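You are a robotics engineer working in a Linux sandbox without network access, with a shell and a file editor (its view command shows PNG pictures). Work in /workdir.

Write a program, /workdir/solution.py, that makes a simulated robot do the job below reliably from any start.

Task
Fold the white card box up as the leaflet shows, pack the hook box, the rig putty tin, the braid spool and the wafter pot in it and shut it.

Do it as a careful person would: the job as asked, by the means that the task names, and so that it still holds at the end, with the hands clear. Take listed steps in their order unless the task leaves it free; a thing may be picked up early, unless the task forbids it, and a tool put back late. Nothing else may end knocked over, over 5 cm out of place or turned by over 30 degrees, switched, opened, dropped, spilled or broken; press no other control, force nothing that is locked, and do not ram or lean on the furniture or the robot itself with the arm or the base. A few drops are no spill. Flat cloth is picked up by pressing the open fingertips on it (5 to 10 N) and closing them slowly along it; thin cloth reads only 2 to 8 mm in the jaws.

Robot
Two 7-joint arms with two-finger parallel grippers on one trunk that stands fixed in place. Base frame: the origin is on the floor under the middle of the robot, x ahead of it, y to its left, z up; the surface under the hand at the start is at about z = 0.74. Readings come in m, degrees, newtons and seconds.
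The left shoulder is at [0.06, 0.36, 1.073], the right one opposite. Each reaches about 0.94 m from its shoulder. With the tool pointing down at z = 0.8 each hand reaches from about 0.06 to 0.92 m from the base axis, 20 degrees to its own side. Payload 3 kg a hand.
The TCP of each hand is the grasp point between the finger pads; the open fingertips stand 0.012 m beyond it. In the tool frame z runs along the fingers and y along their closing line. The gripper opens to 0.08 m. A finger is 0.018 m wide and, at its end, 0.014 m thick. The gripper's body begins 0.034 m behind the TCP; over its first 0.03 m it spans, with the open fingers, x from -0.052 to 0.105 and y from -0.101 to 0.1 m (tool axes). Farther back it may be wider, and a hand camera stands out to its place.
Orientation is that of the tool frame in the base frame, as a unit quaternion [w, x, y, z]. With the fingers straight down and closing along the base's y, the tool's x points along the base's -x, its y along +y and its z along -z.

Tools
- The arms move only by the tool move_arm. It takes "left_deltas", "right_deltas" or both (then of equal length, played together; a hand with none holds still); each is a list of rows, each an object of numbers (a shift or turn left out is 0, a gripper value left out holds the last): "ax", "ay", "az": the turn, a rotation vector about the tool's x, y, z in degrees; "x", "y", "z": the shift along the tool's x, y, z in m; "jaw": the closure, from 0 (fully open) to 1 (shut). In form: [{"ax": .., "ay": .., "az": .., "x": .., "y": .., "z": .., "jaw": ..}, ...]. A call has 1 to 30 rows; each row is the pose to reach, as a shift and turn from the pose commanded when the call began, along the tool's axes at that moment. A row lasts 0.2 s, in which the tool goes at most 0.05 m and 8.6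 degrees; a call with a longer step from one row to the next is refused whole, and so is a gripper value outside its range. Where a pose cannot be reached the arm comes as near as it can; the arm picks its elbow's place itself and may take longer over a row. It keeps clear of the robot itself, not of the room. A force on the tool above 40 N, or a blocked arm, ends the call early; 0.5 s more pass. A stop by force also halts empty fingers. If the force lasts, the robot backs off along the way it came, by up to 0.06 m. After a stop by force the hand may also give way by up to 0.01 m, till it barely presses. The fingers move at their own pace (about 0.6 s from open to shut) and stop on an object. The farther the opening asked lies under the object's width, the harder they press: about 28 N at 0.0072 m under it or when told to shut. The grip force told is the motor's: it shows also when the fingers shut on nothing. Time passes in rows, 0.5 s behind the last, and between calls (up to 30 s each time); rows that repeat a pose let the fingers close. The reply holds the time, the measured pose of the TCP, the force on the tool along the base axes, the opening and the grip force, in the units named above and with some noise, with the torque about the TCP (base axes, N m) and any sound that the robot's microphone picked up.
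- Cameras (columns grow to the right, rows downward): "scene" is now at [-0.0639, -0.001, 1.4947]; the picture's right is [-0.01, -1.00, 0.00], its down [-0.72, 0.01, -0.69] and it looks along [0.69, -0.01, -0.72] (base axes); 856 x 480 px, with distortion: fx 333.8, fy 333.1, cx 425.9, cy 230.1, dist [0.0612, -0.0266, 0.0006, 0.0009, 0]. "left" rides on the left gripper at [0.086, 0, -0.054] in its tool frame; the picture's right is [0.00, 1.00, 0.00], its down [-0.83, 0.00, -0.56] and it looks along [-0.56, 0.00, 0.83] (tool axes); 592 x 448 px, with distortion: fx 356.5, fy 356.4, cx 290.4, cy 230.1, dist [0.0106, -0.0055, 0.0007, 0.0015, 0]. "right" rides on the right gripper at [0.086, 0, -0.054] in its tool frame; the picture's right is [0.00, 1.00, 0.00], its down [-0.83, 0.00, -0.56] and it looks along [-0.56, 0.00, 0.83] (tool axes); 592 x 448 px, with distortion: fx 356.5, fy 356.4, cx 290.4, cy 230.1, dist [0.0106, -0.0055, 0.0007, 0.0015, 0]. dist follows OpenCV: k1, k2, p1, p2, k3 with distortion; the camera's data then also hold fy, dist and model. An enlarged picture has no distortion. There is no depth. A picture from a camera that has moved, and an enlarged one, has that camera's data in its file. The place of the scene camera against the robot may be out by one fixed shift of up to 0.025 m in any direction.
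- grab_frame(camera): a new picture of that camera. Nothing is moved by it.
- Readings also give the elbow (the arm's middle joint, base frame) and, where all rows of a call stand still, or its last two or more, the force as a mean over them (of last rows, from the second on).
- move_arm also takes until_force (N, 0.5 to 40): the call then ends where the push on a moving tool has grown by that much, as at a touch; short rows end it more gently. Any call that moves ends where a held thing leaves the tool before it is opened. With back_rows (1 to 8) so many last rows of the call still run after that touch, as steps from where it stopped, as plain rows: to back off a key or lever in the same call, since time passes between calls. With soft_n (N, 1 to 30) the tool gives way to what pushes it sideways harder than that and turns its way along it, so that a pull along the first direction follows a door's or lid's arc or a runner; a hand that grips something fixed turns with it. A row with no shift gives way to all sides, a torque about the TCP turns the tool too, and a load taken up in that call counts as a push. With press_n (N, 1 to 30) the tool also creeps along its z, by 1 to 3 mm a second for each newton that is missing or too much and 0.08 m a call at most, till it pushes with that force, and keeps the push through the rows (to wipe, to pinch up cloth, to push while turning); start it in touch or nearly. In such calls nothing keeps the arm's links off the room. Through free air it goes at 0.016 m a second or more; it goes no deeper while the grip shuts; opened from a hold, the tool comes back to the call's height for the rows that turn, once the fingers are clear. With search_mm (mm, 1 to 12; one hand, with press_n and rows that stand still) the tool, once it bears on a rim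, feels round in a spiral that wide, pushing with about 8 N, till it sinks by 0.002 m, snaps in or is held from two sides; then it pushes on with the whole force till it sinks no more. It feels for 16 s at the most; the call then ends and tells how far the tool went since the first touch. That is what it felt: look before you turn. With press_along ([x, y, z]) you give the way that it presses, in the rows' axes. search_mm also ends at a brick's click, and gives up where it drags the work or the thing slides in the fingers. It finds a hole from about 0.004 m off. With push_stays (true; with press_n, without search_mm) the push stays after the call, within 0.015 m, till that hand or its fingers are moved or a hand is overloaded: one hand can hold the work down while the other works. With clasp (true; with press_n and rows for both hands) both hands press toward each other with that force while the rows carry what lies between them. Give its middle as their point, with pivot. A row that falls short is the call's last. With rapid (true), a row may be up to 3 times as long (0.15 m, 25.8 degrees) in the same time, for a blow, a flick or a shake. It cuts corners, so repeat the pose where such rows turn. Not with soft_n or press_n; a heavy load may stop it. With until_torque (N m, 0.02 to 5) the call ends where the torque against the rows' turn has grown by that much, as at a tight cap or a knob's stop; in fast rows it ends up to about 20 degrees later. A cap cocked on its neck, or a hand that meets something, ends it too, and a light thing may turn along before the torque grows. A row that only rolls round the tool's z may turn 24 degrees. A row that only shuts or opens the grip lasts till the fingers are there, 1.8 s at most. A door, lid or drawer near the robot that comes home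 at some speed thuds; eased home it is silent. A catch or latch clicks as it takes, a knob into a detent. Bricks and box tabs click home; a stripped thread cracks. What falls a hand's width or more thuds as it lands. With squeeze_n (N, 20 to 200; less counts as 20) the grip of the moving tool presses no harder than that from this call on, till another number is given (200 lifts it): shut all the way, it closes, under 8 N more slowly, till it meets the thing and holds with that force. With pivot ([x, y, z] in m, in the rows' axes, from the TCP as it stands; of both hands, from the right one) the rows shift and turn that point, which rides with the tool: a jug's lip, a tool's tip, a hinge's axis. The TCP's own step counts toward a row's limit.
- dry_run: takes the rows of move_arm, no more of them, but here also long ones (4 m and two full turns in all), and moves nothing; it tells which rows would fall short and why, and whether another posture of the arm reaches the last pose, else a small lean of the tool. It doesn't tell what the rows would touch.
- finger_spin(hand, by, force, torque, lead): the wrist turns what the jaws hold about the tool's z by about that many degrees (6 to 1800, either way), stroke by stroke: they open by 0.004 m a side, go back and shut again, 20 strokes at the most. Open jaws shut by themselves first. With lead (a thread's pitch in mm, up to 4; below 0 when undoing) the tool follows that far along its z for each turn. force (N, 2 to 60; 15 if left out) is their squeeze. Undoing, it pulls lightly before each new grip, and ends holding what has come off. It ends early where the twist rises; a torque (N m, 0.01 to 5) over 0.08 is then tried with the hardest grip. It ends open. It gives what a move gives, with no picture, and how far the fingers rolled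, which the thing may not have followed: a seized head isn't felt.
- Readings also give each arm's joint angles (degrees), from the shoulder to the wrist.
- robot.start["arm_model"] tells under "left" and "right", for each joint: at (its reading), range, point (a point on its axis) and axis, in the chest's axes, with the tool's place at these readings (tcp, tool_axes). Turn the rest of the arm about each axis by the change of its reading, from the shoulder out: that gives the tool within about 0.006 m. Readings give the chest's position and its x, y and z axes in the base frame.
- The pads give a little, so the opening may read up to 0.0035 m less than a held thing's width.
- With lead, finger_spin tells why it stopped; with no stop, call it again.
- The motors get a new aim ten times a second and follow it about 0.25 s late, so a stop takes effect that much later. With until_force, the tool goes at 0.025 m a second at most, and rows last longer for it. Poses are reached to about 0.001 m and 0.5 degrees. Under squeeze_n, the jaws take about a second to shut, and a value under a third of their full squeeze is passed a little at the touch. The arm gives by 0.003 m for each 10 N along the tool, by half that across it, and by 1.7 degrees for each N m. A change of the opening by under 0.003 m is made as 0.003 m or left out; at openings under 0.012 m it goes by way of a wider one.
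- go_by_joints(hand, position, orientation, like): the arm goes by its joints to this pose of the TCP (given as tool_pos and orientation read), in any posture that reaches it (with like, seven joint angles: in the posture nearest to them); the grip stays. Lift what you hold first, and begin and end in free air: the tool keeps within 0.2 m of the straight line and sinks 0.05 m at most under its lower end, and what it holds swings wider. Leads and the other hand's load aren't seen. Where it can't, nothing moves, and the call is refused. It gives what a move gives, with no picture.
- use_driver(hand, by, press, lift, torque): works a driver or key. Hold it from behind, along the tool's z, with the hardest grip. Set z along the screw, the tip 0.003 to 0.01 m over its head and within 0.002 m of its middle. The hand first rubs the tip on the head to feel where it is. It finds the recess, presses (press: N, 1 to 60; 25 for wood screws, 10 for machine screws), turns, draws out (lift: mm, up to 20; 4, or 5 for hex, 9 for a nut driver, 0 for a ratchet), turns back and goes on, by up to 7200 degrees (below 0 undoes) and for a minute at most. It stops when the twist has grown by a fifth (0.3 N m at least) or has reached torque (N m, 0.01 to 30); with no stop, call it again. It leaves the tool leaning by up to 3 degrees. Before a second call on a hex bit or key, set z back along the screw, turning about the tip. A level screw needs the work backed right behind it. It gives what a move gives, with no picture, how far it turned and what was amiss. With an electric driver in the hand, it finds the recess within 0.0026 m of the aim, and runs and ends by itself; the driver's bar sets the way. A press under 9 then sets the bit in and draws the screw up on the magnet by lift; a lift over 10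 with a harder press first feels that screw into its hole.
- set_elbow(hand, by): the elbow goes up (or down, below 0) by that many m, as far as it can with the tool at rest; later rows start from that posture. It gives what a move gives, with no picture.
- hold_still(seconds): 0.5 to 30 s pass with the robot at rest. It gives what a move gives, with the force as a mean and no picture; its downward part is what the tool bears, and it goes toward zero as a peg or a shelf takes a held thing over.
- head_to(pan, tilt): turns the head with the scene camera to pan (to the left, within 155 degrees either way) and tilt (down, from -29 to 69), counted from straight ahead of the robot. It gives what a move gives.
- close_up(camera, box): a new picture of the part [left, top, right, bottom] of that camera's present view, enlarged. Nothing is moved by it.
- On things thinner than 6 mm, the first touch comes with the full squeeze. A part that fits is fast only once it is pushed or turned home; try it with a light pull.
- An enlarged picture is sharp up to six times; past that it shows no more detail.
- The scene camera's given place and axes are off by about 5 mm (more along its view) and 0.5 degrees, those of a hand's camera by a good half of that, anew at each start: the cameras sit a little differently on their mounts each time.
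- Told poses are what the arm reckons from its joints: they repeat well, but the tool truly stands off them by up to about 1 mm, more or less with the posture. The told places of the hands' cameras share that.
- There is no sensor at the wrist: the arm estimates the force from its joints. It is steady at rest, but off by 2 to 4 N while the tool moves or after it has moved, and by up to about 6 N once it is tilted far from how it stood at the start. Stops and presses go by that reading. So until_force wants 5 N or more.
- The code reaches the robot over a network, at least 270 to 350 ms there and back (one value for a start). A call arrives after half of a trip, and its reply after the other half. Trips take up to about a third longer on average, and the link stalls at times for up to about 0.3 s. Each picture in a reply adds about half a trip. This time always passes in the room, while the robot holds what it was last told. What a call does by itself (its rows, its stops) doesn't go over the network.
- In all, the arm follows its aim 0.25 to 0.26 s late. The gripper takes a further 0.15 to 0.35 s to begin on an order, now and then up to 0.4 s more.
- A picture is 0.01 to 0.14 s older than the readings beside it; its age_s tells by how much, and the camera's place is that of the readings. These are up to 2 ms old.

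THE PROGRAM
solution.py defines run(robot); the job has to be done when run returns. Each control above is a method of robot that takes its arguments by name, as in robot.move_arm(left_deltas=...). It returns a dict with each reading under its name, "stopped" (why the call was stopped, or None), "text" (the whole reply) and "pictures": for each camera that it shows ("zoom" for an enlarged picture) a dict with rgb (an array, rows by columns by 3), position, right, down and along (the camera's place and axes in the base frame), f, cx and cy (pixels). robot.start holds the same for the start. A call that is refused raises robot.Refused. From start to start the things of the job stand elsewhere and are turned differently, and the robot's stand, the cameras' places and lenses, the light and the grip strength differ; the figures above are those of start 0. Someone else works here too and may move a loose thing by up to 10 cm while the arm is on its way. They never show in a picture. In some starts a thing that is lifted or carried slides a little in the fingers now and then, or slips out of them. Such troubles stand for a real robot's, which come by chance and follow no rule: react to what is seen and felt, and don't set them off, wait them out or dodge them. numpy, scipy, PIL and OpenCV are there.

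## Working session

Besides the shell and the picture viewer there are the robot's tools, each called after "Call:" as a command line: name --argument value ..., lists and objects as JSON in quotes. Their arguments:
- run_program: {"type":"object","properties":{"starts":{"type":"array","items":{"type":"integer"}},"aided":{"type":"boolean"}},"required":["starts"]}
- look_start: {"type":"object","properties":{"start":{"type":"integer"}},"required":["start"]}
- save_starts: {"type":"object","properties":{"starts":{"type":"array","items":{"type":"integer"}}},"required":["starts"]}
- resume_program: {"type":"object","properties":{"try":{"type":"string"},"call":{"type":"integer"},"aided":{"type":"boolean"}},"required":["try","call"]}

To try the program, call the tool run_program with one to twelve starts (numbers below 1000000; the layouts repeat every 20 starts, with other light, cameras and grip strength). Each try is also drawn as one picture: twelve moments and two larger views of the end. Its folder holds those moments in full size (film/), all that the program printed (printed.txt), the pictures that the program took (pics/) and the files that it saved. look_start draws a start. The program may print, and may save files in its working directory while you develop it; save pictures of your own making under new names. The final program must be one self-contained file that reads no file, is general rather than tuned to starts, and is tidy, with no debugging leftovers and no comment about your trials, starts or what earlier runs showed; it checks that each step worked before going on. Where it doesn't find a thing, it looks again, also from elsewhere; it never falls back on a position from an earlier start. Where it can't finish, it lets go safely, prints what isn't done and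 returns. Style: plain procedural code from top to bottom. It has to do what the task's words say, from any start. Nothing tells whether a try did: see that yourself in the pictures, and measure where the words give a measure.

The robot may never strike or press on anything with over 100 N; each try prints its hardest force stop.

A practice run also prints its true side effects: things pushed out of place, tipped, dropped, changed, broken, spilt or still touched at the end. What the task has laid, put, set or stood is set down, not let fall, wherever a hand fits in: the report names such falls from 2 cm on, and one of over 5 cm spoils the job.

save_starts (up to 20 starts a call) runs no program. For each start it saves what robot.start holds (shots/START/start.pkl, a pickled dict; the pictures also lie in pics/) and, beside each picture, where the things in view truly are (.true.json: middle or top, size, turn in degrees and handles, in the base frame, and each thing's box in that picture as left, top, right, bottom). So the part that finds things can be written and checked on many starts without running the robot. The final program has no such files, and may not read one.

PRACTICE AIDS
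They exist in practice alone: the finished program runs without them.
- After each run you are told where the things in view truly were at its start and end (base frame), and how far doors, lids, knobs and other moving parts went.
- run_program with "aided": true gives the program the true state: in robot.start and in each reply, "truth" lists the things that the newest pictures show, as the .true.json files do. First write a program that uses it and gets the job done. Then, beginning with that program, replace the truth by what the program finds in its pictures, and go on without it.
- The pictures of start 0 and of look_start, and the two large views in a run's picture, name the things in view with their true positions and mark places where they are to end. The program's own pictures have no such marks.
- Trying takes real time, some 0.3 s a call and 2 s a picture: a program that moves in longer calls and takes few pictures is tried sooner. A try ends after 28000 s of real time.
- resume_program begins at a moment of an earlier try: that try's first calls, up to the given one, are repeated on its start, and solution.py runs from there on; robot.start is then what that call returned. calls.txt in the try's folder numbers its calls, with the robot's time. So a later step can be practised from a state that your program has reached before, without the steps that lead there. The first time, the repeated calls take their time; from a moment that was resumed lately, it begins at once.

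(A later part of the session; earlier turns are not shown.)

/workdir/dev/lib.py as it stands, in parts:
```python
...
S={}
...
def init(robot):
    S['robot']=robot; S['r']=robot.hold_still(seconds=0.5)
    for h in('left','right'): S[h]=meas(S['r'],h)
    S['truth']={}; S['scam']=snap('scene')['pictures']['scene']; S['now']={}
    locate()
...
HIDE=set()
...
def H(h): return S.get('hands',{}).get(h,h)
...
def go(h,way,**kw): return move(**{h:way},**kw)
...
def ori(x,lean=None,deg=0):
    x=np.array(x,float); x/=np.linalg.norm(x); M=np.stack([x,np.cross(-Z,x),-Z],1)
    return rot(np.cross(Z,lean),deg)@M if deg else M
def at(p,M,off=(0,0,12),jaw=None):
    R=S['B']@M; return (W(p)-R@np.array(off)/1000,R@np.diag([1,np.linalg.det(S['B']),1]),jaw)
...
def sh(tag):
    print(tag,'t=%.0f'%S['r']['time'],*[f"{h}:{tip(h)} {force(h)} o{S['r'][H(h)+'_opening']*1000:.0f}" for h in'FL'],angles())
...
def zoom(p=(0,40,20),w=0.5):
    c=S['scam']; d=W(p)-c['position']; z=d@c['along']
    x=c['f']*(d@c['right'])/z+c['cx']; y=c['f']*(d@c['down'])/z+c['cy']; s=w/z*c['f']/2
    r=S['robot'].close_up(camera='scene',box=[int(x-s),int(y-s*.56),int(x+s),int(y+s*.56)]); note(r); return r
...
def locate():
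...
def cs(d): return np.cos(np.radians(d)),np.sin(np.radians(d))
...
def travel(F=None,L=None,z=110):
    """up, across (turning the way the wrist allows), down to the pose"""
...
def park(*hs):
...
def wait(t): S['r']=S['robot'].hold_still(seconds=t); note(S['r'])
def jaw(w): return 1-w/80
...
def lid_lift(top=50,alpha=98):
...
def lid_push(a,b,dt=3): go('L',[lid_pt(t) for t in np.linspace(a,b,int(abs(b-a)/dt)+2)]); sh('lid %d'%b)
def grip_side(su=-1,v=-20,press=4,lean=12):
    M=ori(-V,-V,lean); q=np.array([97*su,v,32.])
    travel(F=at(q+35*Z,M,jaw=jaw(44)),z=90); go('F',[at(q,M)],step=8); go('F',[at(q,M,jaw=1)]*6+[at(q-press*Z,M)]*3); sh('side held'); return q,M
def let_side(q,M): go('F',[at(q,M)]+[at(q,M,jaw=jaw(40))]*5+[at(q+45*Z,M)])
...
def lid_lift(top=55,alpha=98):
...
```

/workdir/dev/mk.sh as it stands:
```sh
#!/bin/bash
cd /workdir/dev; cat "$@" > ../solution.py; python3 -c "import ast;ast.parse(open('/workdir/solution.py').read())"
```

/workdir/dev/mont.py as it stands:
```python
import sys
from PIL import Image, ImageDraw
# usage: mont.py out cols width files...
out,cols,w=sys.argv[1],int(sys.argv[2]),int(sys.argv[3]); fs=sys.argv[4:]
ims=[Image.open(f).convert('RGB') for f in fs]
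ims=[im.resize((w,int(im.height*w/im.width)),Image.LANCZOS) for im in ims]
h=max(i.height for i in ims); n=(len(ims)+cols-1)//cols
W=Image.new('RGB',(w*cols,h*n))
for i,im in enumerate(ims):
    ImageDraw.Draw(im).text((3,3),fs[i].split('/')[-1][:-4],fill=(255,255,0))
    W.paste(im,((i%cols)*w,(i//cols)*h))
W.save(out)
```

```bash
cd /workdir; ls runs | tail -5; ls runs/049_start0 runs/049_start0/pics runs/049_start0/film; cat runs/049_start0/printed.txt; cat runs/049_start0/calls.txt | sed -n 245,300p | cut -c1-140
```

```text
045_start0
046_start0
047_start0
048_start0
049_start0
runs/049_start0:
calls.txt
film
film.png
pics
printed.txt
solution.py

runs/049_start0/film:
00_593s.png
01_593s.png
02_596s.png
03_596s.png
04_628s.png
05_628s.png
06_662s.png
07_662s.png
08_700s.png
09_700s.png
10_701s.png
11_701s.png

runs/049_start0/pics:
301_zoom.json
301_zoom.png
303_scene.json
303_scene.png
304_zoom.json
304_zoom.png
315_zoom.json
315_zoom.png
340_zoom.json
340_zoom.png
349_zoom.json
349_zoom.png
moved [0. 0.] yaw 0.0
side held t=607 F:[-97.6 -20.1  32.4] [1.  0.2 0.4] o3 L:[-33.4 504.8 148.1] [ 0.2  1.7 -0.5] o0 iw=98 lbe=84 ls=89 lf=101 rbe=84 rs=89 wt=82
moved [-1.1  0.6] yaw -0.2
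side held t=631 F:[-97.1 -20.   32.1] [ 3.7 -1.1  8.6] o3 L:[  2.5 359.6 148.3] [ 0.   0.9 -0.2] o0 iw=98 lbe=84 ls=90 lf=101 rbe=84 rs=89 wt=82
flap t=641 F:[-97.3 -19.7  32.1] [ 3.3 -0.6  8.4] o3 L:[ -0.1 315.5  18.3] [-1.   2.3 -0.7] o3 iw=98 lbe=84 llw=94 ls=90 lf=98 rlw=96 wt=82
20 t=644 F:[-97.7 -19.4  32.1] [1.6 1.5 7.9] o3 L:[ -0.6 296.6  93.7] [ 0.2  2.4 -3.8] o3 bw=13 iw=98 lbe=84 llw=94 ls=90 lid=9 lf=96 rlw=96 wt=82
55 t=647 F:[-97.5 -18.9  32.1] [0.5 3.4 8.4] o3 L:[  0.1 206.5 194.5] [ 1.4  4.5 -3. ] o3 bw=46 iw=98 lbe=87 llw=94 ls=90 lid=11 lf=95 rlw=96 wt=82
[-6.0, 31.2, 49.3, 115.8, -58.3, 105.7, 68.7]
rel t=656 F:[-97.7 -19.9  32. ] [1.2 0.1 8.3] o3 L:[  0.3 242.7 170.3] [ 1.2  2.8 -0.1] o44 bw=13 iw=98 lbe=85 llw=94 ls=90 lid=-2 lf=98 rlw=96 wt=82
[-30.9, 17.2, 59.8, 131.3, -50.2, 72.9, 60.1]
[4.8, 13.7, -12.0, 140.4, 60.1, 51.5, -146.8]
under t=668 F:[-97.8 -19.8  32. ] [1.2 0.5 8.2] o3 L:[ -0.6 277.1  77.3] [-1.6  4.4 -0.6] o50 bw=14 iw=98 lbe=85 llw=94 ls=90 lid=-2 lf=136 rlw=96 wt=82
lid 60 t=671 F:[-97.8 -19.8  32. ] [0.9 1.1 7. ] o3 L:[ -0.  199.8 169.5] [-0.7  3.2 -1.9] o50 bw=16 iw=98 lbe=85 llw=94 ls=90 lid=-1 lf=101 rlw=96 wt=82
lid 90 t=675 F:[-97.8 -19.8  32. ] [1.3 0.9 7.7] o3 L:[  0.1  99.7 202.4] [-1.1  1.3 -0.7] o50 bw=16 iw=98 lbe=85 ls=90 lid=-1 rbe=84 rs=89 wt=82
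lid 105 t=677 F:[-97.8 -19.8  32. ] [1.1 0.7 7. ] o3 L:[  0.2  59.7 198.5] [-0.8  1.1 -0.6] o50 bw=16 iw=98 lbe=85 ls=90 lid=-1 rbe=84 rs=89 wt=82
[23.0, 4.1, 6.1, 137.1, 58.1, 35.3, -109.1]
lid 45 t=687 F:[-97.8 -19.7  32. ] [ 1.6 -0.1  8.1] o3 L:[ -0.3 240.5 135.8] [-1.5 -0.1 -0.4] o50 bw=16 iw=98 lbe=85 llw=94 ls=90 lid=-1 lf=101 rlw=96 wt=82
joints L [ 99.3 -42.2 -95.7   4.5  57.5 -20.6 -40. ] [ 0.  -1.  -0.1  0.   1.1 -0.7 -0.8] None
moved [-0.5 -0.2] yaw -0.1
back wall t=700 F:[  -0.1 -360.   147.7] [ 1.2 -0.   0.2] o0 L:[  2.7 360.1 148.6] [-0.4  0.7 -1.7] o0 bw=15 iw=98 lbe=85 llw=94 lid=-1 lf=101 rbe=84 rlw=96 wt=82
245 592.4 s move_arm
246 593.4 s move_arm
247 593.7 s close_up
248 595.4 s hold_still
249 595.7 s grab_frame
250 596.2 s close_up
251 597.4 s move_arm
252 600.1 s move_arm
253 601.6 s move_arm
254 603.4 s move_arm
255 607.3 s move_arm
256 611.0 s move_arm
257 614.0 s move_arm
258 615.0 s move_arm
259 617.6 s move_arm
260 618.8 s move_arm
261 619.1 s close_up
262 620.3 s move_arm
263 623.6 s move_arm
264 625.8 s move_arm
265 627.6 s move_arm
266 630.8 s move_arm
267 631.9 s move_arm
268 635.1 s move_arm
269 636.5 s move_arm
270 638.5 s move_arm
271 641.4 s move_arm
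272 644.2 s move_arm
273 647.0 s move_arm
274 651.9 s hold_still
275 656.0 s move_arm
276 657.2 s move_arm
277 661.8 s move_arm
278 665.4 s move_arm
279 667.7 s move_arm
280 671.1 s move_arm
281 675.1 s move_arm
282 677.3 s move_arm
283 683.1 s hold_still
284 683.4 s close_up
285 686.8 s move_arm
286 688.0 s move_arm
287 690.9 s move_arm
288 692.0 s move_arm
289 694.6 s move_arm
290 695.6 s move_arm
291 699.9 s go_by_joints
292 700.2 s close_up
```

View /workdir/start0/pics/000_scene.png

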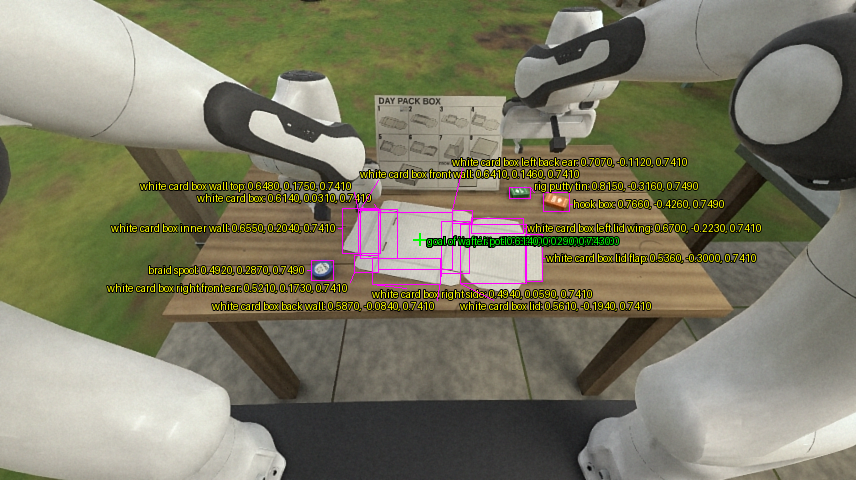

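View /workdir/runs/049_start0/pics/349_zoom.png

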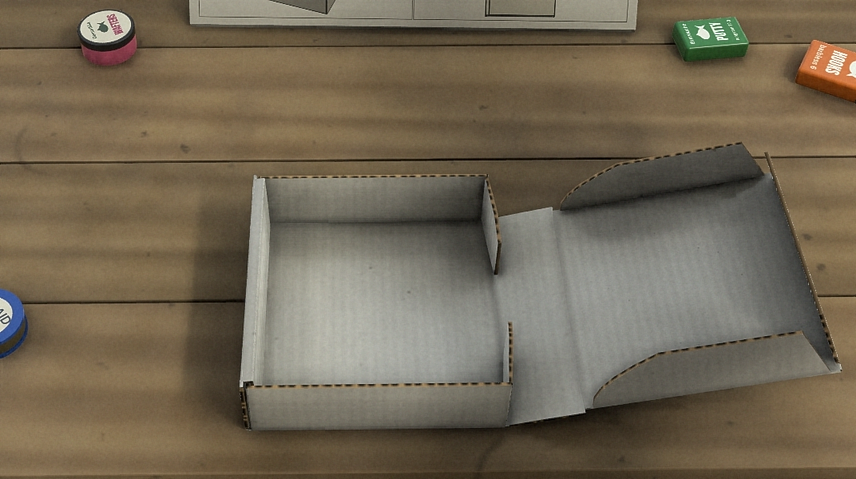

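```bash
cd /workdir; ls pics | head -30; ls runs/00[1-5]*/pics | head -40; cat dev/kin.py dev/fake.py
```

```text
runs/002_start0/pics:
000_left.json
000_left.png
000_right.json
000_right.png
000_scene.json
000_scene.png
001_zoom.json
001_zoom.png
002_zoom.json
002_zoom.png
003_zoom.json
003_zoom.png
004_zoom.json
004_zoom.png
005_zoom.json
005_zoom.png
006_zoom.json
006_zoom.png

runs/003_start0/pics:
000_left.json
000_left.png
000_right.json
000_right.png
000_scene.json
000_scene.png
002_left.json
002_left.png
003_zoom.json
003_zoom.png
004_zoom.json
004_zoom.png
005_zoom.json
005_zoom.png
006_zoom.json
006_zoom.png
009_right.json
009_right.png
010_zoom.json
import pickle,numpy as np
from scipy.spatial.transform import Rotation as Rot
from scipy.optimize import least_squares
M=pickle.load(open('/workdir/shots/0/start.pkl','rb'))['arm_model']; CH=np.array([0,0,1.073])
def fk(h,q):
    m=M[h]; R=np.eye(3); t=np.zeros(3); P=[];A=[]
    for a,p,d in zip(np.array(m['axis']),np.array(m['point']),np.radians(np.array(q)-m['at'])):
        P.append(R@p+t+CH); A.append(R@a); r=Rot.from_rotvec(a/np.linalg.norm(a)*d).as_matrix(); t=t+R@(p-r@p); R=R@r
    return np.array(P),np.array(A),R@m['tcp']+t+CH,R@np.array(m['tool_axes']).T
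def ik(h,p,R,q0=None):
    m=M[h]; lo,hi=np.array(m['range']).T; best=None
    for j7 in ((-150,-50,50) if q0 is None else (q0[6],)):
        s=np.array([*(m['at'] if q0 is None else q0)[:6],j7],float)
        def f(q):
            _,_,t,T=fk(h,q); return np.r_[(t-p)*1000,Rot.from_matrix(T.T@R).as_rotvec()*300,q[2]*0.01,q[4]*0.002]
        r=least_squares(f,np.clip(s,lo+1,hi-1),bounds=(lo,hi))
        if best is None or r.cost<best.cost: best=r
    return best.x,np.linalg.norm(best.fun[:6])
def spheres(h,q):
    P,A,t,T=fk(h,q); w=P[5]; f=(w-P[3]); j6=A[5]*(-1 if h=='left' else 1); fa=A[4]*np.sign(A[4]@f); out=[]
    for s in np.linspace(0,0.14,8): out.append(('bridge',w+j6*(0.083-0.1*s)-fa*s,0.047-0.1*s))
    for s in np.linspace(0.2,0.36,6): out.append(('fore',w-fa*s,0.06))
    out.append(('j6',w,0.05))
    for s in np.linspace(0.10,0.245,7): out.append(('j7',t-T[:,2]*s,0.046))
    out.append(('j67',(w+t-T[:,2]*0.207)/2,0.05))
    for y in np.linspace(-0.075,0.075,7):
        for z in(0.06,0.08): out.append(('hand',t-T[:,2]*z+T[:,1]*y,0.028))
    out.append(('cam',t-T[:,2]*0.062+T[:,0]*0.085,0.028)); out.append(('mx',t-T[:,2]*0.052-T[:,0]*0.036,0.02))
    return out
def gap(ql,qr):
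    a,b=spheres('left',ql),spheres('right',qr)
    d=np.linalg.norm(np.array([x[1] for x in a])[:,None]-np.array([x[1] for x in b]),axis=2)-np.add.outer([x[2] for x in a],[x[2] for x in b])
    i,j=np.unravel_index(d.argmin(),d.shape); return (round(d[i,j]*1000),a[i][0],b[j][0])
if __name__=='__main__':
    np.set_printoptions(precision=3,suppress=True)
    ql=[24.1,38.7,20.2,123.8,26.3,6.9,-76.3]; qr=[-20.9,32.2,58.4,158.0,49.1,-11.7,-109.4]
    for h,q in(('left',ql),('right',qr)):
        P,A,t,T=fk(h,q); print(t,P[3],P[5],A[5]); print(ik(h,t,T))
    print(gap(ql,qr))
def step(h,q,p,R,lam=0.02,W=np.ones(7)):
    lo,hi=np.array(M[h]['range']).T; q=np.array(q,float)
    for it in range(30):
        P,A,t,T=fk(h,q); e=np.r_[p-t,0.3*Rot.from_matrix(R@T.T).as_rotvec()]
        if np.linalg.norm(e)<2e-4: break
        J=np.vstack([np.cross(A,t-P).T,0.3*A.T])*W
        for k in range(3):
            d=np.degrees(W*(J.T@np.linalg.solve(J@J.T+lam**2*np.eye(6),e)))
            bad=((q>=hi-1e-6)&(d>0))|((q<=lo+1e-6)&(d<0))
            if not bad.any(): break
            J[:,bad]=0
        q=np.clip(q+d,lo,hi)
    return q,np.linalg.norm(e)
import sys; sys.path.insert(0,'/workdir/dev')
import kin,numpy as np
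from scipy.spatial.transform import Rotation as Rot
class Fake:
    def __init__(s,ql,qr):
        s.q=dict(left=np.array(ql,float),right=np.array(qr,float)); s.cmd={h:kin.fk(h,s.q[h])[2:] for h in s.q}; s.reset()
    def reset(s): s.g=(999,); s.err=0; s.marg=(999,)
    def rep(s):
        r=dict(stopped=None,text='time',time=0)
        for h in s.q:
            t,T=kin.fk(h,s.q[h])[2:]; x=Rot.from_matrix(T).as_quat(); r[h+'_tool_pos']=t; r[h+'_orientation']=[x[3],*x[:3]]
            r[h+'_wrist_force']=[0,0,0]; r[h+'_opening']=0; r[h+'_joint angles']=s.q[h]
        return r
    def hold_still(s,**k): return s.rep()
    def move_arm(s,**k):
        hs=[h for h in s.q if h+'_deltas' in k]; st=dict(s.cmd); n=len(k[hs[0]+'_deltas'])
        for i in range(n):
            for h in hs:
                p0,R0=st[h]; w=k[h+'_deltas'][i]
                s.cmd[h]=(p0+R0@[w['x'],w['y'],w['z']],R0@Rot.from_rotvec([w['ax'],w['ay'],w['az']],degrees=True).as_matrix())
                s.q[h],e=kin.step(h,s.q[h],*s.cmd[h]); s.err=max(s.err,e)
                lo,hi=np.array(kin.M[h]['range']).T; m=np.minimum(s.q[h]-lo,hi-s.q[h]); s.marg=min(s.marg,(round(m.min()),h[0],int(m.argmin())+1))
            if i%3==0 or i==n-1: s.g=min(s.g,kin.gap(s.q['left'],s.q['right']))
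        return s.rep()
def mirror(q): return np.array(q)
def home(p,az,q1):
    R=Rot.from_euler('z',az+180,degrees=True).as_matrix()@np.diag([-1.,1,-1])
    def f(q):
        _,_,t,T=kin.fk('left',q); return np.r_[(t-p)*1000,Rot.from_matrix(T.T@R).as_rotvec()*300,q[0]-q1]
    return kin.least_squares(f,[q1,20,-q1,140,-10,40,-60]).x
def swivel(P):
    a=P[5]-P[0]; a/=np.linalg.norm(a); up=np.array([0,0,1])-a*a[2]; up/=np.linalg.norm(up); e=P[3]-P[0]
    return np.degrees(np.arctan2(e@np.cross(up,a),e@up))
def home(p,az,sw):
    R=Rot.from_euler('z',az+180,degrees=True).as_matrix()@np.diag([-1.,1,-1])
    def f(q):
        P,_,t,T=kin.fk('left',q); return np.r_[(t-p)*1000,Rot.from_matrix(T.T@R).as_rotvec()*300,swivel(P)-sw]
    return kin.least_squares(f,[-50,30,60,140,-30,40,-60]).x
```

```bash
cd /workdir; python3 dev/mont.py /tmp/m.png 2 800 runs/002_start0/pics/00[1-6]_zoom.png; grep -v "^time\|^left_\|^right_" runs/002_start0/printed.txt | head -20
```

```text
{'stopped': None, 'text': 'time: 0.0\nleft_tool_pos: [0.489, 0.2026, 0.984]\nleft_orientation: [-0.001, 0.001, 1.0, 0.0]\nleft_wrist_force: [0.0, 0.0, 0.0]\nleft_ft_torque: [0.0, 0.0, 0.0]\nleft_opening: 0.08\nleft_gripper_force: 0.0\nleft_joint angles: [14.1, -8.5, 6.0, 142.3, 1.3, 46.3, 19.1]\nleft_elbow: [0.091, 0.343, 1.3977]\nright_tool_pos: [0.64, -0.268, 1.0352]\nright_orientation: [0.0, 0.0, 1.0, 0.0]\nright_wrist_force: [0.0, 0.0, 0.0]\nright_ft_torque: [0.0, 0.0, 0.0]\nright_opening: 0.08\nright_gripper_force: 0.0\nright_joint angles: [5.3, 8.6, 3.8, 113.0, -0.7, 58.4, 9.5]\nright_elbow: [0.1879, -0.3431, 1.373]\nchest position: [-0.0001, -0.0001, 1.073]\nchest axes: [[1.0, 0.0, 0.0], [0.0, 1.0, 0.0], [0.0, 0.0, 1.0]]\nhead pan, tilt: [-0.6, 46.2]', 'time': 0.0, 'left_tool_pos': [0.489, 0.2026, 0.984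], 'left_orientation': [-0.001, 0.001, 1.0, 0.0], 'left_wrist_force': [0.0, 0.0, 0.0], 'left_ft_torque': [0.0, 0.0, 0.0], 'left_opening': 0.08, 'left_gripper_force': 0.0, 'left_joint angles': [14.1, -8.5, 6.0, 142.3, 1.3, 46.3, 19.1], 'left_elbow': [0.091, 0.343, 1.3977], 'right_tool_pos': [0.64, -0.268, 1.0352], 'right_orientation': [0.0, 0.0, 1.0, 0.0], 'right_wrist_force': [0.0, 0.0, 0.0], 'right_ft_torque': [0.0, 0.0, 0.0], 'right_opening': 0.08, 'right_gripper_force': 0.0, 'right_joint angles': [5.3, 8.6, 3.8, 113.0, -0.7, 58.4, 9.5], 'right_elbow': [0.1879, -0.3431, 1.373], 'chest position': [-0.0001, -0.0001, 1.073], 'chest axes': [[1.0, 0.0, 0.0], [0.0, 1.0, 0.0], [0.0, 0.0, 1.0]], 'head pan, tilt': [-0.6, 46.2], 'truth': [{'name': 'white card box', 'centre': [0.614, 0.031, 0.741], 'size': [0.193, 0.183, 0.003], 'yaw': 167.0, 'tilt': 0, 'foot_top_z': [0.74, 0.743]}, {'name': 'hook box', 'centre': [0.766, -0.426, 0.749], 'size': [0.05, 0.07, 0.018], 'yaw': 150.0, 'tilt': 0, 'foot_top_z': [0.74, 0.758]}, {'name': 'white card box inside', 'top': [0.614, 0.029, 0.743], 'size': [0.166, 0.146], 'yaw': 167.0}, {'name': 'rig putty tin', 'centre': [0.815, -0.316, 0.749], 'size': [0.04, 0.06, 0.018], 'yaw': 7.0, 'tilt': 0, 'foot_top_z': [0.74, 0.758]}, {'name': 'braid spool', 'centre': [0.492, 0.287, 0.749], 'size': [0.054, 0.054, 0.018], 'yaw': -140.0, 'tilt': 0, 'foot_top_z': [0.74, 0.758]}, {'name': 'wafter pot', 'centre': [0.818, 0.241, 0.753], 'size': [0.052, 0.052, 0.026], 'yaw': 23.0, 'tilt': 0, 'foot_top_z': [0.74, 0.766]}, {'name': 'white card box right front ear', 'centre': [0.521, 0.173, 0.741], 'handles': [[0.531, 0.195, 0.741]], 'moves': 'turns', 'axis': [0.97, -0.23, 0.0], 'pivot': [0.514, 0.145, 0.741], 'now': -0.0, 'shut_open': [90.0, 0.0]}, {'name': 'white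 card box right side', 'centre': [0.494, 0.059, 0.741], 'moves': 'turns', 'axis': [0.23, 0.97, 0.0], 'pivot': [0.52, 0.053, 0.741], 'now': 0.0, 'shut_open': [90.0, 0.0]}, {'name': 'white card box wall top', 'centre': [0.648, 0.175, 0.741], 'moves': 'turns', 'axis': [0.97, -0.23, 0.0], 'pivot': [0.647, 0.172, 0.741], 'now': -0.0, 'shut_open': [90.0, 0.0]}, {'name': 'white card box front wall', 'centre': [0.641, 0.146, 0.741], 'moves': 'turns', 'axis': [0.97, -0.23, 0.0], 'pivot': [0.635, 0.12, 0.741], 'now': -0.0, 'shut_open': [90.0, 0.0]}, {'name': 'white card box inner wall', 'centre': [0.655, 0.204, 0.741], 'handles': [[0.659, 0.221, 0.741]], 'moves': 'turns', 'axis': [0.97, -0.23, 0.0], 'pivot': [0.649, 0.178, 0.741], 'now': -0.0, 'shut_open': [90.0, 0.0]}, {'name': 'white card box left lid wing', 'centre': [0.67, -0.223, 0.741], 'handles': [[0.683, -0.239, 0.741]], 'moves': 'turns', 'axis': [-0.23, -0.97, 0.0], 'pivot': [0.651, -0.215, 0.741], 'now': 0.0, 'shut_open': [90.0, 0.0]}, {'name': 'white card box lid', 'centre': [0.561, -0.194, 0.741], 'moves': 'turns', 'axis': [-0.97, 0.23, 0.0], 'pivot': [0.581, -0.11, 0.741], 'now': 0.0, 'shut_open': [90.0, 0.0]}, {'name': 'white card box lid flap', 'centre': [0.536, -0.3, 0.741], 'handles': [[0.533, -0.314, 0.741]], 'moves': 'turns', 'axis': [-0.97, 0.23, 0.0], 'pivot': [0.541, -0.278, 0.741], 'now': 0.0, 'shut_open': [90.0, 0.0]}, {'name': 'white card box left back ear', 'centre': [0.707, -0.112, 0.741], 'handles': [[0.691, -0.131, 0.741]], 'moves': 'turns', 'axis': [-0.97, 0.23, 0.0], 'pivot': [0.714, -0.083, 0.741], 'now': 0.0, 'shut_open': [90.0, 0.0]}, {'name': 'white card box back wall', 'centre': [0.587, -0.084, 0.741], 'moves': 'turns', 'axis': [-0.97, 0.23, 0.0], 'pivot': [0.593, -0.058, 0.741], 'now': -0.0, 'shut_open':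 [90.0, 0.0]}], 'pictures': ['scene', 'right', 'left'], 'arm_model': {'left': {'at': [14.11, -8.51, 6.04, 142.3, 1.29, 46.28, 19.11], 'range': [[-164.0, 164.0], [-99.0, 99.0], [-164.0, 164.0], [6.0, 174.0], [-164.0, 164.0], [-33.0, 179.0], [-209.0, 119.0]], 'point': [[0.06, 0.36, 0.0], [0.06, 0.36, 0.0], [0.0147, 0.3714, 0.3125], [0.0912, 0.3432, 0.3247], [0.4062, 0.2315, 0.1182], [0.4062, 0.2315, 0.1182], [0.489, 0.2026, 0.011]], 'axis': [[0.0, 0.0, -1.0], [0.2438, 0.9698, 0.0], [0.1435, -0.0361, -0.989], [0.3433, 0.9391, 0.0156], [-0.6812, 0.2375, 0.6925], [0.3287, 0.9444, -0.0007], [0.0021, 0.0, 1.0]], 'slides': [False, False, False, False, False, False, False], 'tcp': [0.4888, 0.2026, -0.089], 'tool_axes': [[-1.0, 0.0013, 0.0021], [0.0013, 1.0, 0.0], [-0.0021, 0.0, -1.0]]}, 'right': {'at': [5.33, 8.64, 3.83, 112.95, -0.67, 58.45, 9.46], 'range': [[-164.0, 164.0], [-99.0, 99.0], [-164.0, 164.0], [6.0, 174.0], [-164.0, 164.0], [-33.0, 179.0], [-209.0, 119.0]], 'point': [[0.06, -0.36, 0.0], [0.06, -0.36, 0.0], [0.1073, -0.3556, 0.3124], [0.1878, -0.3425, 0.3001], [0.5532, -0.2826, 0.1693], [0.5532, -0.2826, 0.1693], [0.64, -0.2681, 0.0623]], 'axis': [[0.0, 0.0, 1.0], [-0.0929, 0.9957, 0.0], [0.1495, 0.014, 0.9887], [-0.1585, 0.9873, 0.01], [0.8404, 0.1402, -0.5235], [-0.1645, 0.9864, 0.0001], [-0.0003, 0.0, -1.0]], 'slides': [False, False, False, False, False, False, False], 'tcp': [0.64, -0.2681, -0.0377], 'tool_axes': [[-1.0, -0.0001, 0.0003], [-0.0001, 1.0, 0.0], [-0.0003, 0.0, -1.0]]}}}
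{'stopped': None, 'text': '4.20 times; it has an f, cx and cy of its own', '4.20 times; it has an f, cx and cy of its own': '', 'truth': [{'name': 'white card box', 'centre': [0.614, 0.031, 0.741], 'size': [0.193, 0.183, 0.003], 'yaw': 167.0, 'tilt': 0, 'foot_top_z': [0.74, 0.743]}, {'name': 'hook box', 'centre': [0.766, -0.426, 0.749], 'size': [0.05, 0.07, 0.018], 'yaw': 150.0, 'tilt': 0, 'foot_top_z': [0.74, 0.758]}, {'name': 'white card box inside', 'top': [0.614, 0.029, 0.743], 'size': [0.166, 0.146], 'yaw': 167.0}, {'name': 'rig putty tin', 'centre': [0.815, -0.316, 0.749], 'size': [0.04, 0.06, 0.018], 'yaw': 7.0, 'tilt': 0, 'foot_top_z': [0.74, 0.758]}, {'name': 'braid spool', 'centre': [0.492, 0.287, 0.749], 'size': [0.054, 0.054, 0.018], 'yaw': -140.0, 'tilt': 0, 'foot_top_z': [0.74, 0.758]}, {'name': 'wafter pot', 'centre': [0.818, 0.241, 0.753], 'size': [0.052, 0.052, 0.026], 'yaw': 23.0, 'tilt': 0, 'foot_top_z': [0.74, 0.766]}, {'name': 'white card box right front ear', 'centre': [0.521, 0.173, 0.741], 'handles': [[0.531, 0.195, 0.741]], 'moves': 'turns', 'axis': [0.97, -0.23, 0.0], 'pivot': [0.514, 0.145, 0.741], 'now': -0.0, 'shut_open': [90.0, 0.0]}, {'name': 'white card box right side', 'centre': [0.494, 0.059, 0.741], 'moves': 'turns', 'axis': [0.23, 0.97, 0.0], 'pivot': [0.52, 0.053, 0.741], 'now': 0.0, 'shut_open': [90.0, 0.0]}, {'name': 'white card box wall top', 'centre': [0.648, 0.175, 0.741], 'moves': 'turns', 'axis': [0.97, -0.23, 0.0], 'pivot': [0.647, 0.172, 0.741], 'now': -0.0, 'shut_open': [90.0, 0.0]}, {'name': 'white card box front wall', 'centre': [0.641, 0.146, 0.741], 'moves': 'turns', 'axis': [0.97, -0.23, 0.0], 'pivot': [0.635, 0.12, 0.741], 'now': -0.0, 'shut_open': [90.0, 0.0]}, {'name': 'white card box inner wall', 'centre': [0.655, 0.204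, 0.741], 'handles': [[0.659, 0.221, 0.741]], 'moves': 'turns', 'axis': [0.97, -0.23, 0.0], 'pivot': [0.649, 0.178, 0.741], 'now': -0.0, 'shut_open': [90.0, 0.0]}, {'name': 'white card box left lid wing', 'centre': [0.67, -0.223, 0.741], 'handles': [[0.683, -0.239, 0.741]], 'moves': 'turns', 'axis': [-0.23, -0.97, 0.0], 'pivot': [0.651, -0.215, 0.741], 'now': 0.0, 'shut_open': [90.0, 0.0]}, {'name': 'white card box lid', 'centre': [0.561, -0.194, 0.741], 'moves': 'turns', 'axis': [-0.97, 0.23, 0.0], 'pivot': [0.581, -0.11, 0.741], 'now': 0.0, 'shut_open': [90.0, 0.0]}, {'name': 'white card box lid flap', 'centre': [0.536, -0.3, 0.741], 'handles': [[0.533, -0.314, 0.741]], 'moves': 'turns', 'axis': [-0.97, 0.23, 0.0], 'pivot': [0.541, -0.278, 0.741], 'now': 0.0, 'shut_open': [90.0, 0.0]}, {'name': 'white card box left back ear', 'centre': [0.707, -0.112, 0.741], 'handles': [[0.691, -0.131, 0.741]], 'moves': 'turns', 'axis': [-0.97, 0.23, 0.0], 'pivot': [0.714, -0.083, 0.741], 'now': 0.0, 'shut_open': [90.0, 0.0]}, {'name': 'white card box back wall', 'centre': [0.587, -0.084, 0.741], 'moves': 'turns', 'axis': [-0.97, 0.23, 0.0], 'pivot': [0.593, -0.058, 0.741], 'now': -0.0, 'shut_open': [90.0, 0.0]}], 'pictures': {'zoom': {'position': array([-6.3900e-02, -1.0000e-03,  1.4947e+00]), 'right': array([-0.0098, -1.    ,  0.    ]), 'down': array([-0.7218,  0.0071, -0.6921]), 'along': array([ 0.6921, -0.0068, -0.7218]), 'f': 1403.6, 'cx': 369.3, 'cy': 605.3, 'age_s': 0.043, 'rgb': array([[[121, 119,  70],
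        [109, 110,  62],
        [107, 109,  60],
        ...,
        [ 32,  31,  28],
        [ 29,  26,  23],
        [ 32,  28,  24]],

       [[105, 104,  58],
        [108, 107,  62],
        [107, 107,  60],
        ...,
        [ 33,  32,  29],
        [ 37,  33,  29],
        [ 39,  33,  30]],

       [[107, 106,  62],
        [108, 106,  63],
        [107, 106,  61],
```

View /tmp/m.png

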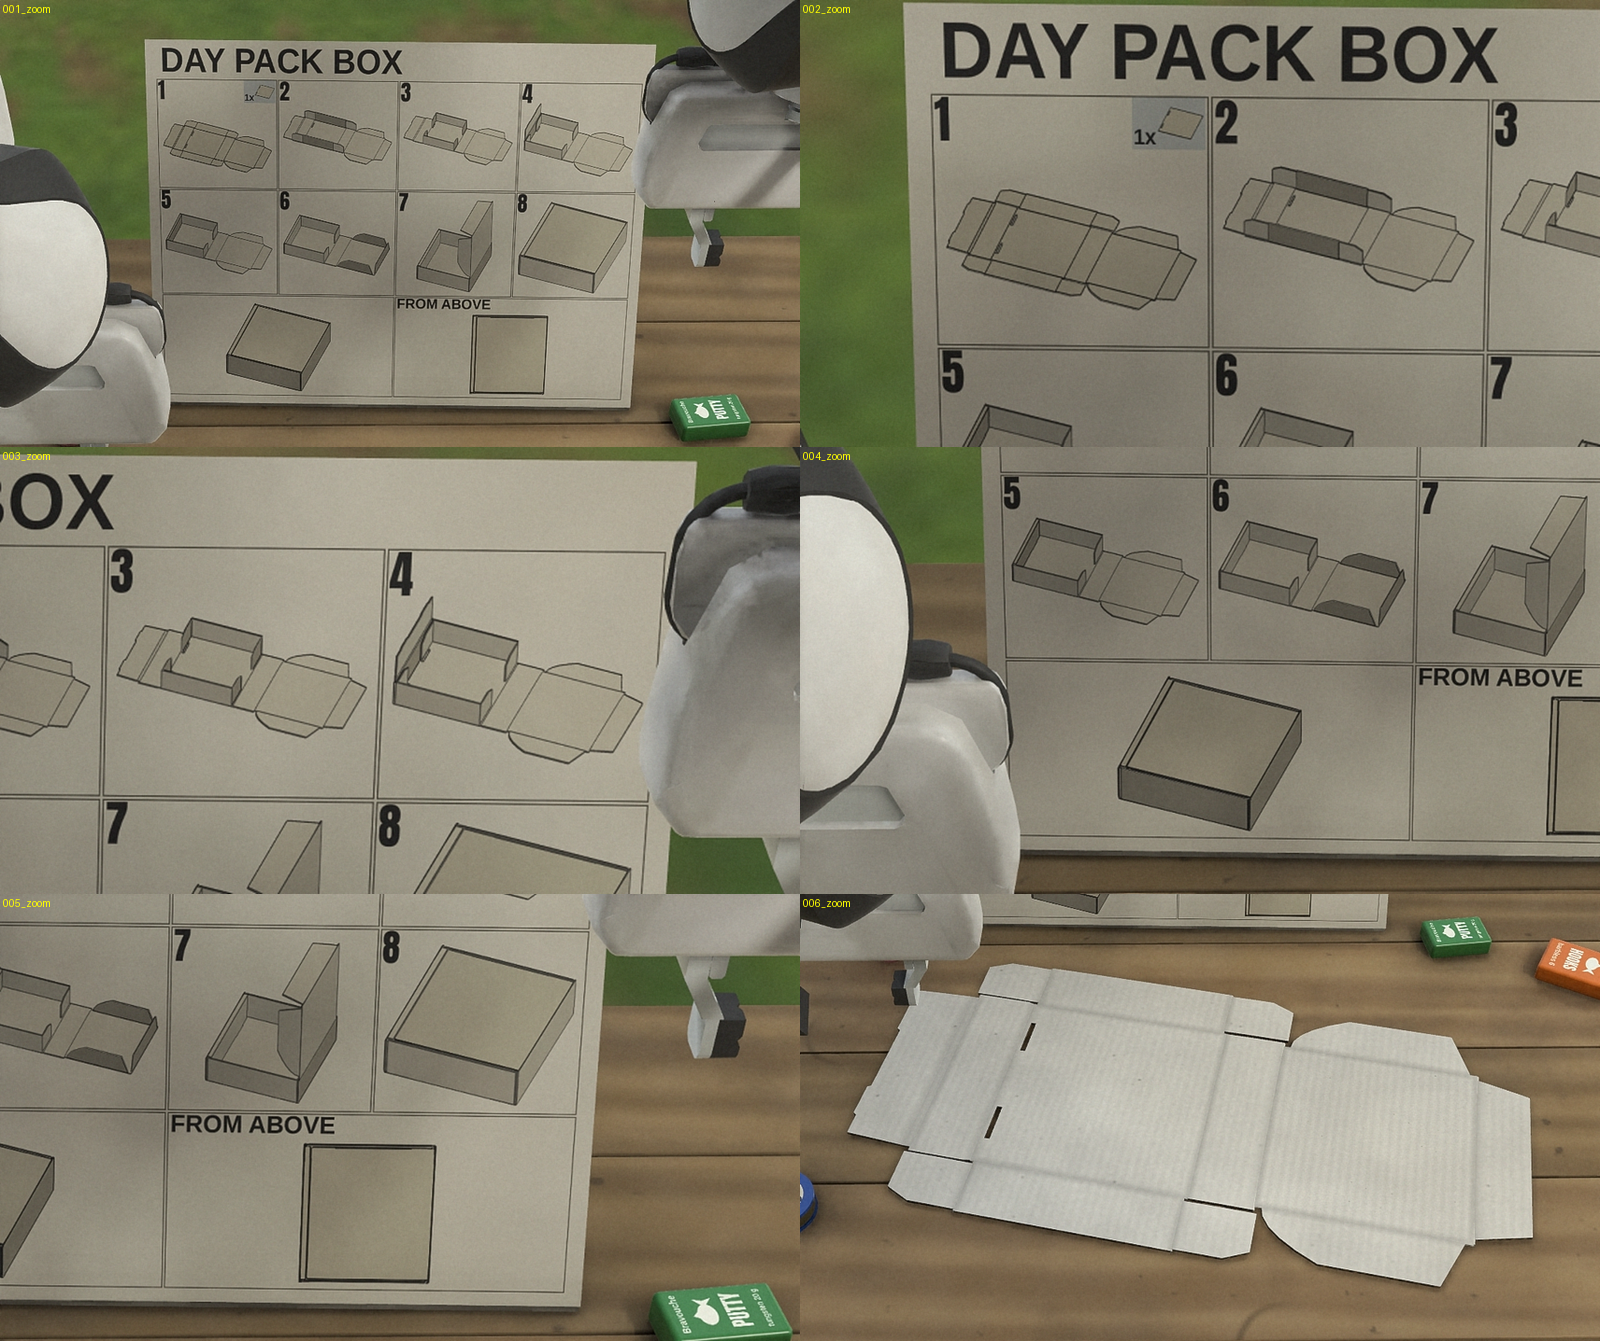

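```bash
cd /workdir; cat >> dev/lib.py <<'EOF'
def lid_pt(beta,j=None,out=0,inset=None,w=None):
    lean=np.interp(beta,(12,35,90,170),(25,40,40,10)); c,s=cs(beta); b=min(beta,90)
    if inset is None: inset=np.interp(beta,(20,60),(8,22))
    A=np.array([0,91.5+53.1*cs(b)[0],1.5+53.1*cs(b)[1]]); n=np.array([0,s,-c]); d=np.array([0,c,s])
    return at(A+d*(173-inset)+n*(out+1.5+8.6*abs(cs(lean-180+beta)[1])),ori(V,V,lean),jaw=j)
EOF
cat > dev/e25.py <<'EOF'

def main(robot):
    init(robot); zoom(); locate(); HIDE.update(('fw','lfe','rfe'))
    g=grip_side(); lid_lift(70)
    p=lid_pt(14,jaw(50),inset=-25); travel(L=p,z=250); print(S['r'][H('L')+'_joint angles']); go('L',[lid_pt(14)],step=8); sh('under')
    lid_push(14,35); lid_push(35,60); lid_push(60,90); lid_push(90,105); wait(5); zoom((0,50,100),0.6); print(S['r'][H('L')+'_joint angles']); lid_push(105,40,6)
    go('L',[lid_pt(40,inset=-30,out=10)]); let_side(*g); travel(L=at((0,380,150),ori(V),jaw=0),z=150); park('F','L'); zoom((0,50,100),0.6); locate(); sh('back wall')
EOF
dev/mk.sh lib.py e25.py
```

```text
(no output)
```

Call:
resume_program --try "049_start0" --call 261 --aided true

```text
start 0: the program ran to its end; ended at 648 s after 16 calls; force stops 0; side effects: dp box flap is still touched; dp box left side is still touched; picture: runs/050_start0/film.png
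truly, at the start (base frame, m): white card box middle [0.614, 0.031, 0.741], turned 167.0 degrees; hook box middle [0.766, -0.426, 0.749], turned 150.0 degrees; white card box inside top [0.614, 0.029, 0.743], turned 167.0 degrees; rig putty tin middle [0.815, -0.316, 0.749], turned 7.0 degrees; braid spool middle [0.492, 0.287, 0.749], turned -140.0 degrees; wafter pot middle [0.818, 0.241, 0.753], turned 23.0 degrees; white card box right front ear middle [0.521, 0.173, 0.741], turned to -0.0 degrees (shut 90.0, open 0.0); white card box right side middle [0.494, 0.059, 0.741], turned to 0.0 degrees (shut 90.0, open 0.0); white card box wall top middle [0.648, 0.175, 0.741], turned to -0.0 degrees (shut 90.0, open 0.0); white card box front wall middle [0.641, 0.146, 0.741], turned to -0.0 degrees (shut 90.0, open 0.0); white card box inner wall middle [0.655, 0.204, 0.741], turned to -0.0 degrees (shut 90.0, open 0.0); white card box left lid wing middle [0.67, -0.223, 0.741], turned to 0.0 degrees (shut 90.0, open 0.0); white card box lid middle [0.561, -0.194, 0.741], turned to 0.0 degrees (shut 90.0, open 0.0); white card box lid flap middle [0.536, -0.3, 0.741], turned to 0.0 degrees (shut 90.0, open 0.0); white card box left back ear middle [0.707, -0.112, 0.741], turned to 0.0 degrees (shut 90.0, open 0.0); white card box back wall middle [0.587, -0.084, 0.741], turned to -0.0 degrees (shut 90.0, open 0.0)
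truly, at the end (base frame, m): white card box middle [0.502, -0.002, 0.742], turned -180.0 degrees; hook box middle [0.766, -0.426, 0.749], turned 150.0 degrees; white card box inside top [0.502, -0.004, 0.743], turned -180.0 degrees; rig putty tin middle [0.815, -0.316, 0.749], turned 7.0 degrees; braid spool middle [0.492, 0.287, 0.749], turned -140.0 degrees; white card box lid flap middle [0.503, -0.192, 0.943], turned to 94.9 degrees (shut 90.0, open 0.0); white card box left side middle [0.599, -0.002, 0.768], turned to 89.7 degrees (shut 90.0, open 0.0); white card box lid middle [0.503, -0.17, 0.858], turned to 10.7 degrees (shut 90.0, open 0.0); white card box inner wall middle [0.502, 0.082, 0.77], turned to 97.6 degrees (shut 90.0, open 0.0); white card box left back ear middle [0.569, -0.092, 0.768], turned to 87.0 degrees (shut 90.0, open 0.0); white card box wall top middle [0.502, 0.086, 0.795], turned to 81.5 degrees (shut 90.0, open 0.0); white card box right lid wing middle [0.413, -0.154, 0.872], turned to 95.6 degrees (shut 90.0, open 0.0); white card box front wall middle [0.502, 0.089, 0.768], turned to 89.5 degrees (shut 90.0, open 0.0); white card box left lid wing middle [0.593, -0.154, 0.871], turned to 93.9 degrees (shut 90.0, open 0.0); white card box back wall middle [0.502, -0.111, 0.762], turned to 50.1 degrees (shut 90.0, open 0.0); white card box right front ear middle [0.434, 0.086, 0.769], turned to 89.6 degrees (shut 90.0, open 0.0)
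truly, parts that move: white card box right front ear turns from 90 (shut) to 0 (open) degrees: -0 at the start, -0 to 89.6 on the way, 89.6 at the end; white card box right side turns from 90 (shut) to 0 (open) degrees: 0 at the start, 0 to 88.9 on the way, 88.9 at the end; white card box wall top turns from 90 (shut) to 0 (open) degrees: -0 at the start, -0 to 81.6 on the way, 81.5 at the end; white card box front wall turns from 90 (shut) to 0 (open) degrees: -0 at the start, -0 to 89.5 on the way, 89.5 at the end; white card box inner wall turns from 90 (shut) to 0 (open) degrees: -0 at the start, -0 to 97.6 on the way, 97.6 at the end; white card box left lid wing turns from 90 (shut) to 0 (open) degrees: 0 at the start, 0 to 94 on the way, 93.9 at the end; white card box lid turns from 90 (shut) to 0 (open) degrees: 0 at the start, 0 to 10.7 on the way, 10.7 at the end; white card box lid flap turns from 90 (shut) to 0 (open) degrees: 0 at the start, 0 to 101.1 on the way, 94.9 at the end
moved [0. 0.] yaw 0.0
side held t=632 F:[-97.4 -20.3  32.3] [ 2.9 -1.1  9.3] o3 L:[  2.4 359.3 148.3] [ 0.4  0.4 -0.9] o0 iw=98 lbe=84 ls=90 lf=101 rbe=84 rs=89 wt=82
flap t=642 F:[-97.6 -20.1  32.3] [ 2.4 -0.3  8.8] o3 L:[  0.4 315.   19. ] [-0.7  2.7 -1. ] o3 iw=98 lbe=84 llw=94 ls=90 lf=98 rlw=96 wt=82
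20 t=645 F:[-97.4 -19.2  32. ] [0.7 1.8 8.8] o3 L:[  0.6 296.4  93.9] [ 0.1  1.7 -2.9] o3 bw=13 iw=98 lbe=84 llw=94 ls=90 lid=9 lf=95 rlw=96 wt=82
RESYNC right [ -0.3 -43.7 -14.9] None ['right hand out of reach, approached as far as the arm can: row 8 (row 8: the arm would meet the other arm; short by 0.007 m and 2.0 degrees)']
STOP t=647 F:[-97.6 -18.6  32.2] [0.2 3.3 9.5] o3 L:[  0.5 195.5 201.1] [ 0.8  4.2 -2.6] o3 bw=50 iw=98 lbe=87 llw=94 ls=90 lid=11 lf=95 rlw=96 wt=82
```

```bash
cd /workdir; cat >> dev/lib.py <<'EOF'
def lid_pt(beta,j=None,out=0,inset=None,w=None):
    lean=np.interp(beta,(6,30,90,170),(24,40,40,10)); c,s=cs(beta); b=min(beta,90)
    if inset is None: inset=np.interp(beta,(20,60),(10,22))
    A=np.array([0,91.5+53.1*cs(b)[0],1.5+53.1*cs(b)[1]]); n=np.array([0,s,-c]); d=np.array([0,c,s])
    return at(A+d*(173-inset)+n*(out+1.5+8.6*abs(cs(lean-180+beta)[1])),ori(V,V,lean),jaw=j)
EOF
cat > dev/e25.py <<'EOF'

def main(robot):
    init(robot); zoom(); locate(); HIDE.update(('fw','lfe','rfe'))
    g=grip_side(); lid_lift(50)
    travel(L=lid_pt(7,jaw(50),inset=-50),z=200); print(S['r'][H('L')+'_joint angles']); go('L',[lid_pt(7)],step=8); sh('under')
    lid_push(7,20); lid_push(20,35); lid_push(35,60); lid_push(60,90); lid_push(90,105); wait(5); zoom((0,50,100),0.6); print(S['r'][H('L')+'_joint angles']); lid_push(105,40,6)
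    go('L',[lid_pt(40,inset=-30,out=10)]); let_side(*g); travel(L=at((0,380,150),ori(V),jaw=0),z=150); park('F','L'); zoom((0,50,100),0.6); locate(); sh('back wall')
EOF
dev/mk.sh lib.py e25.py
```

```text
(no output)
```

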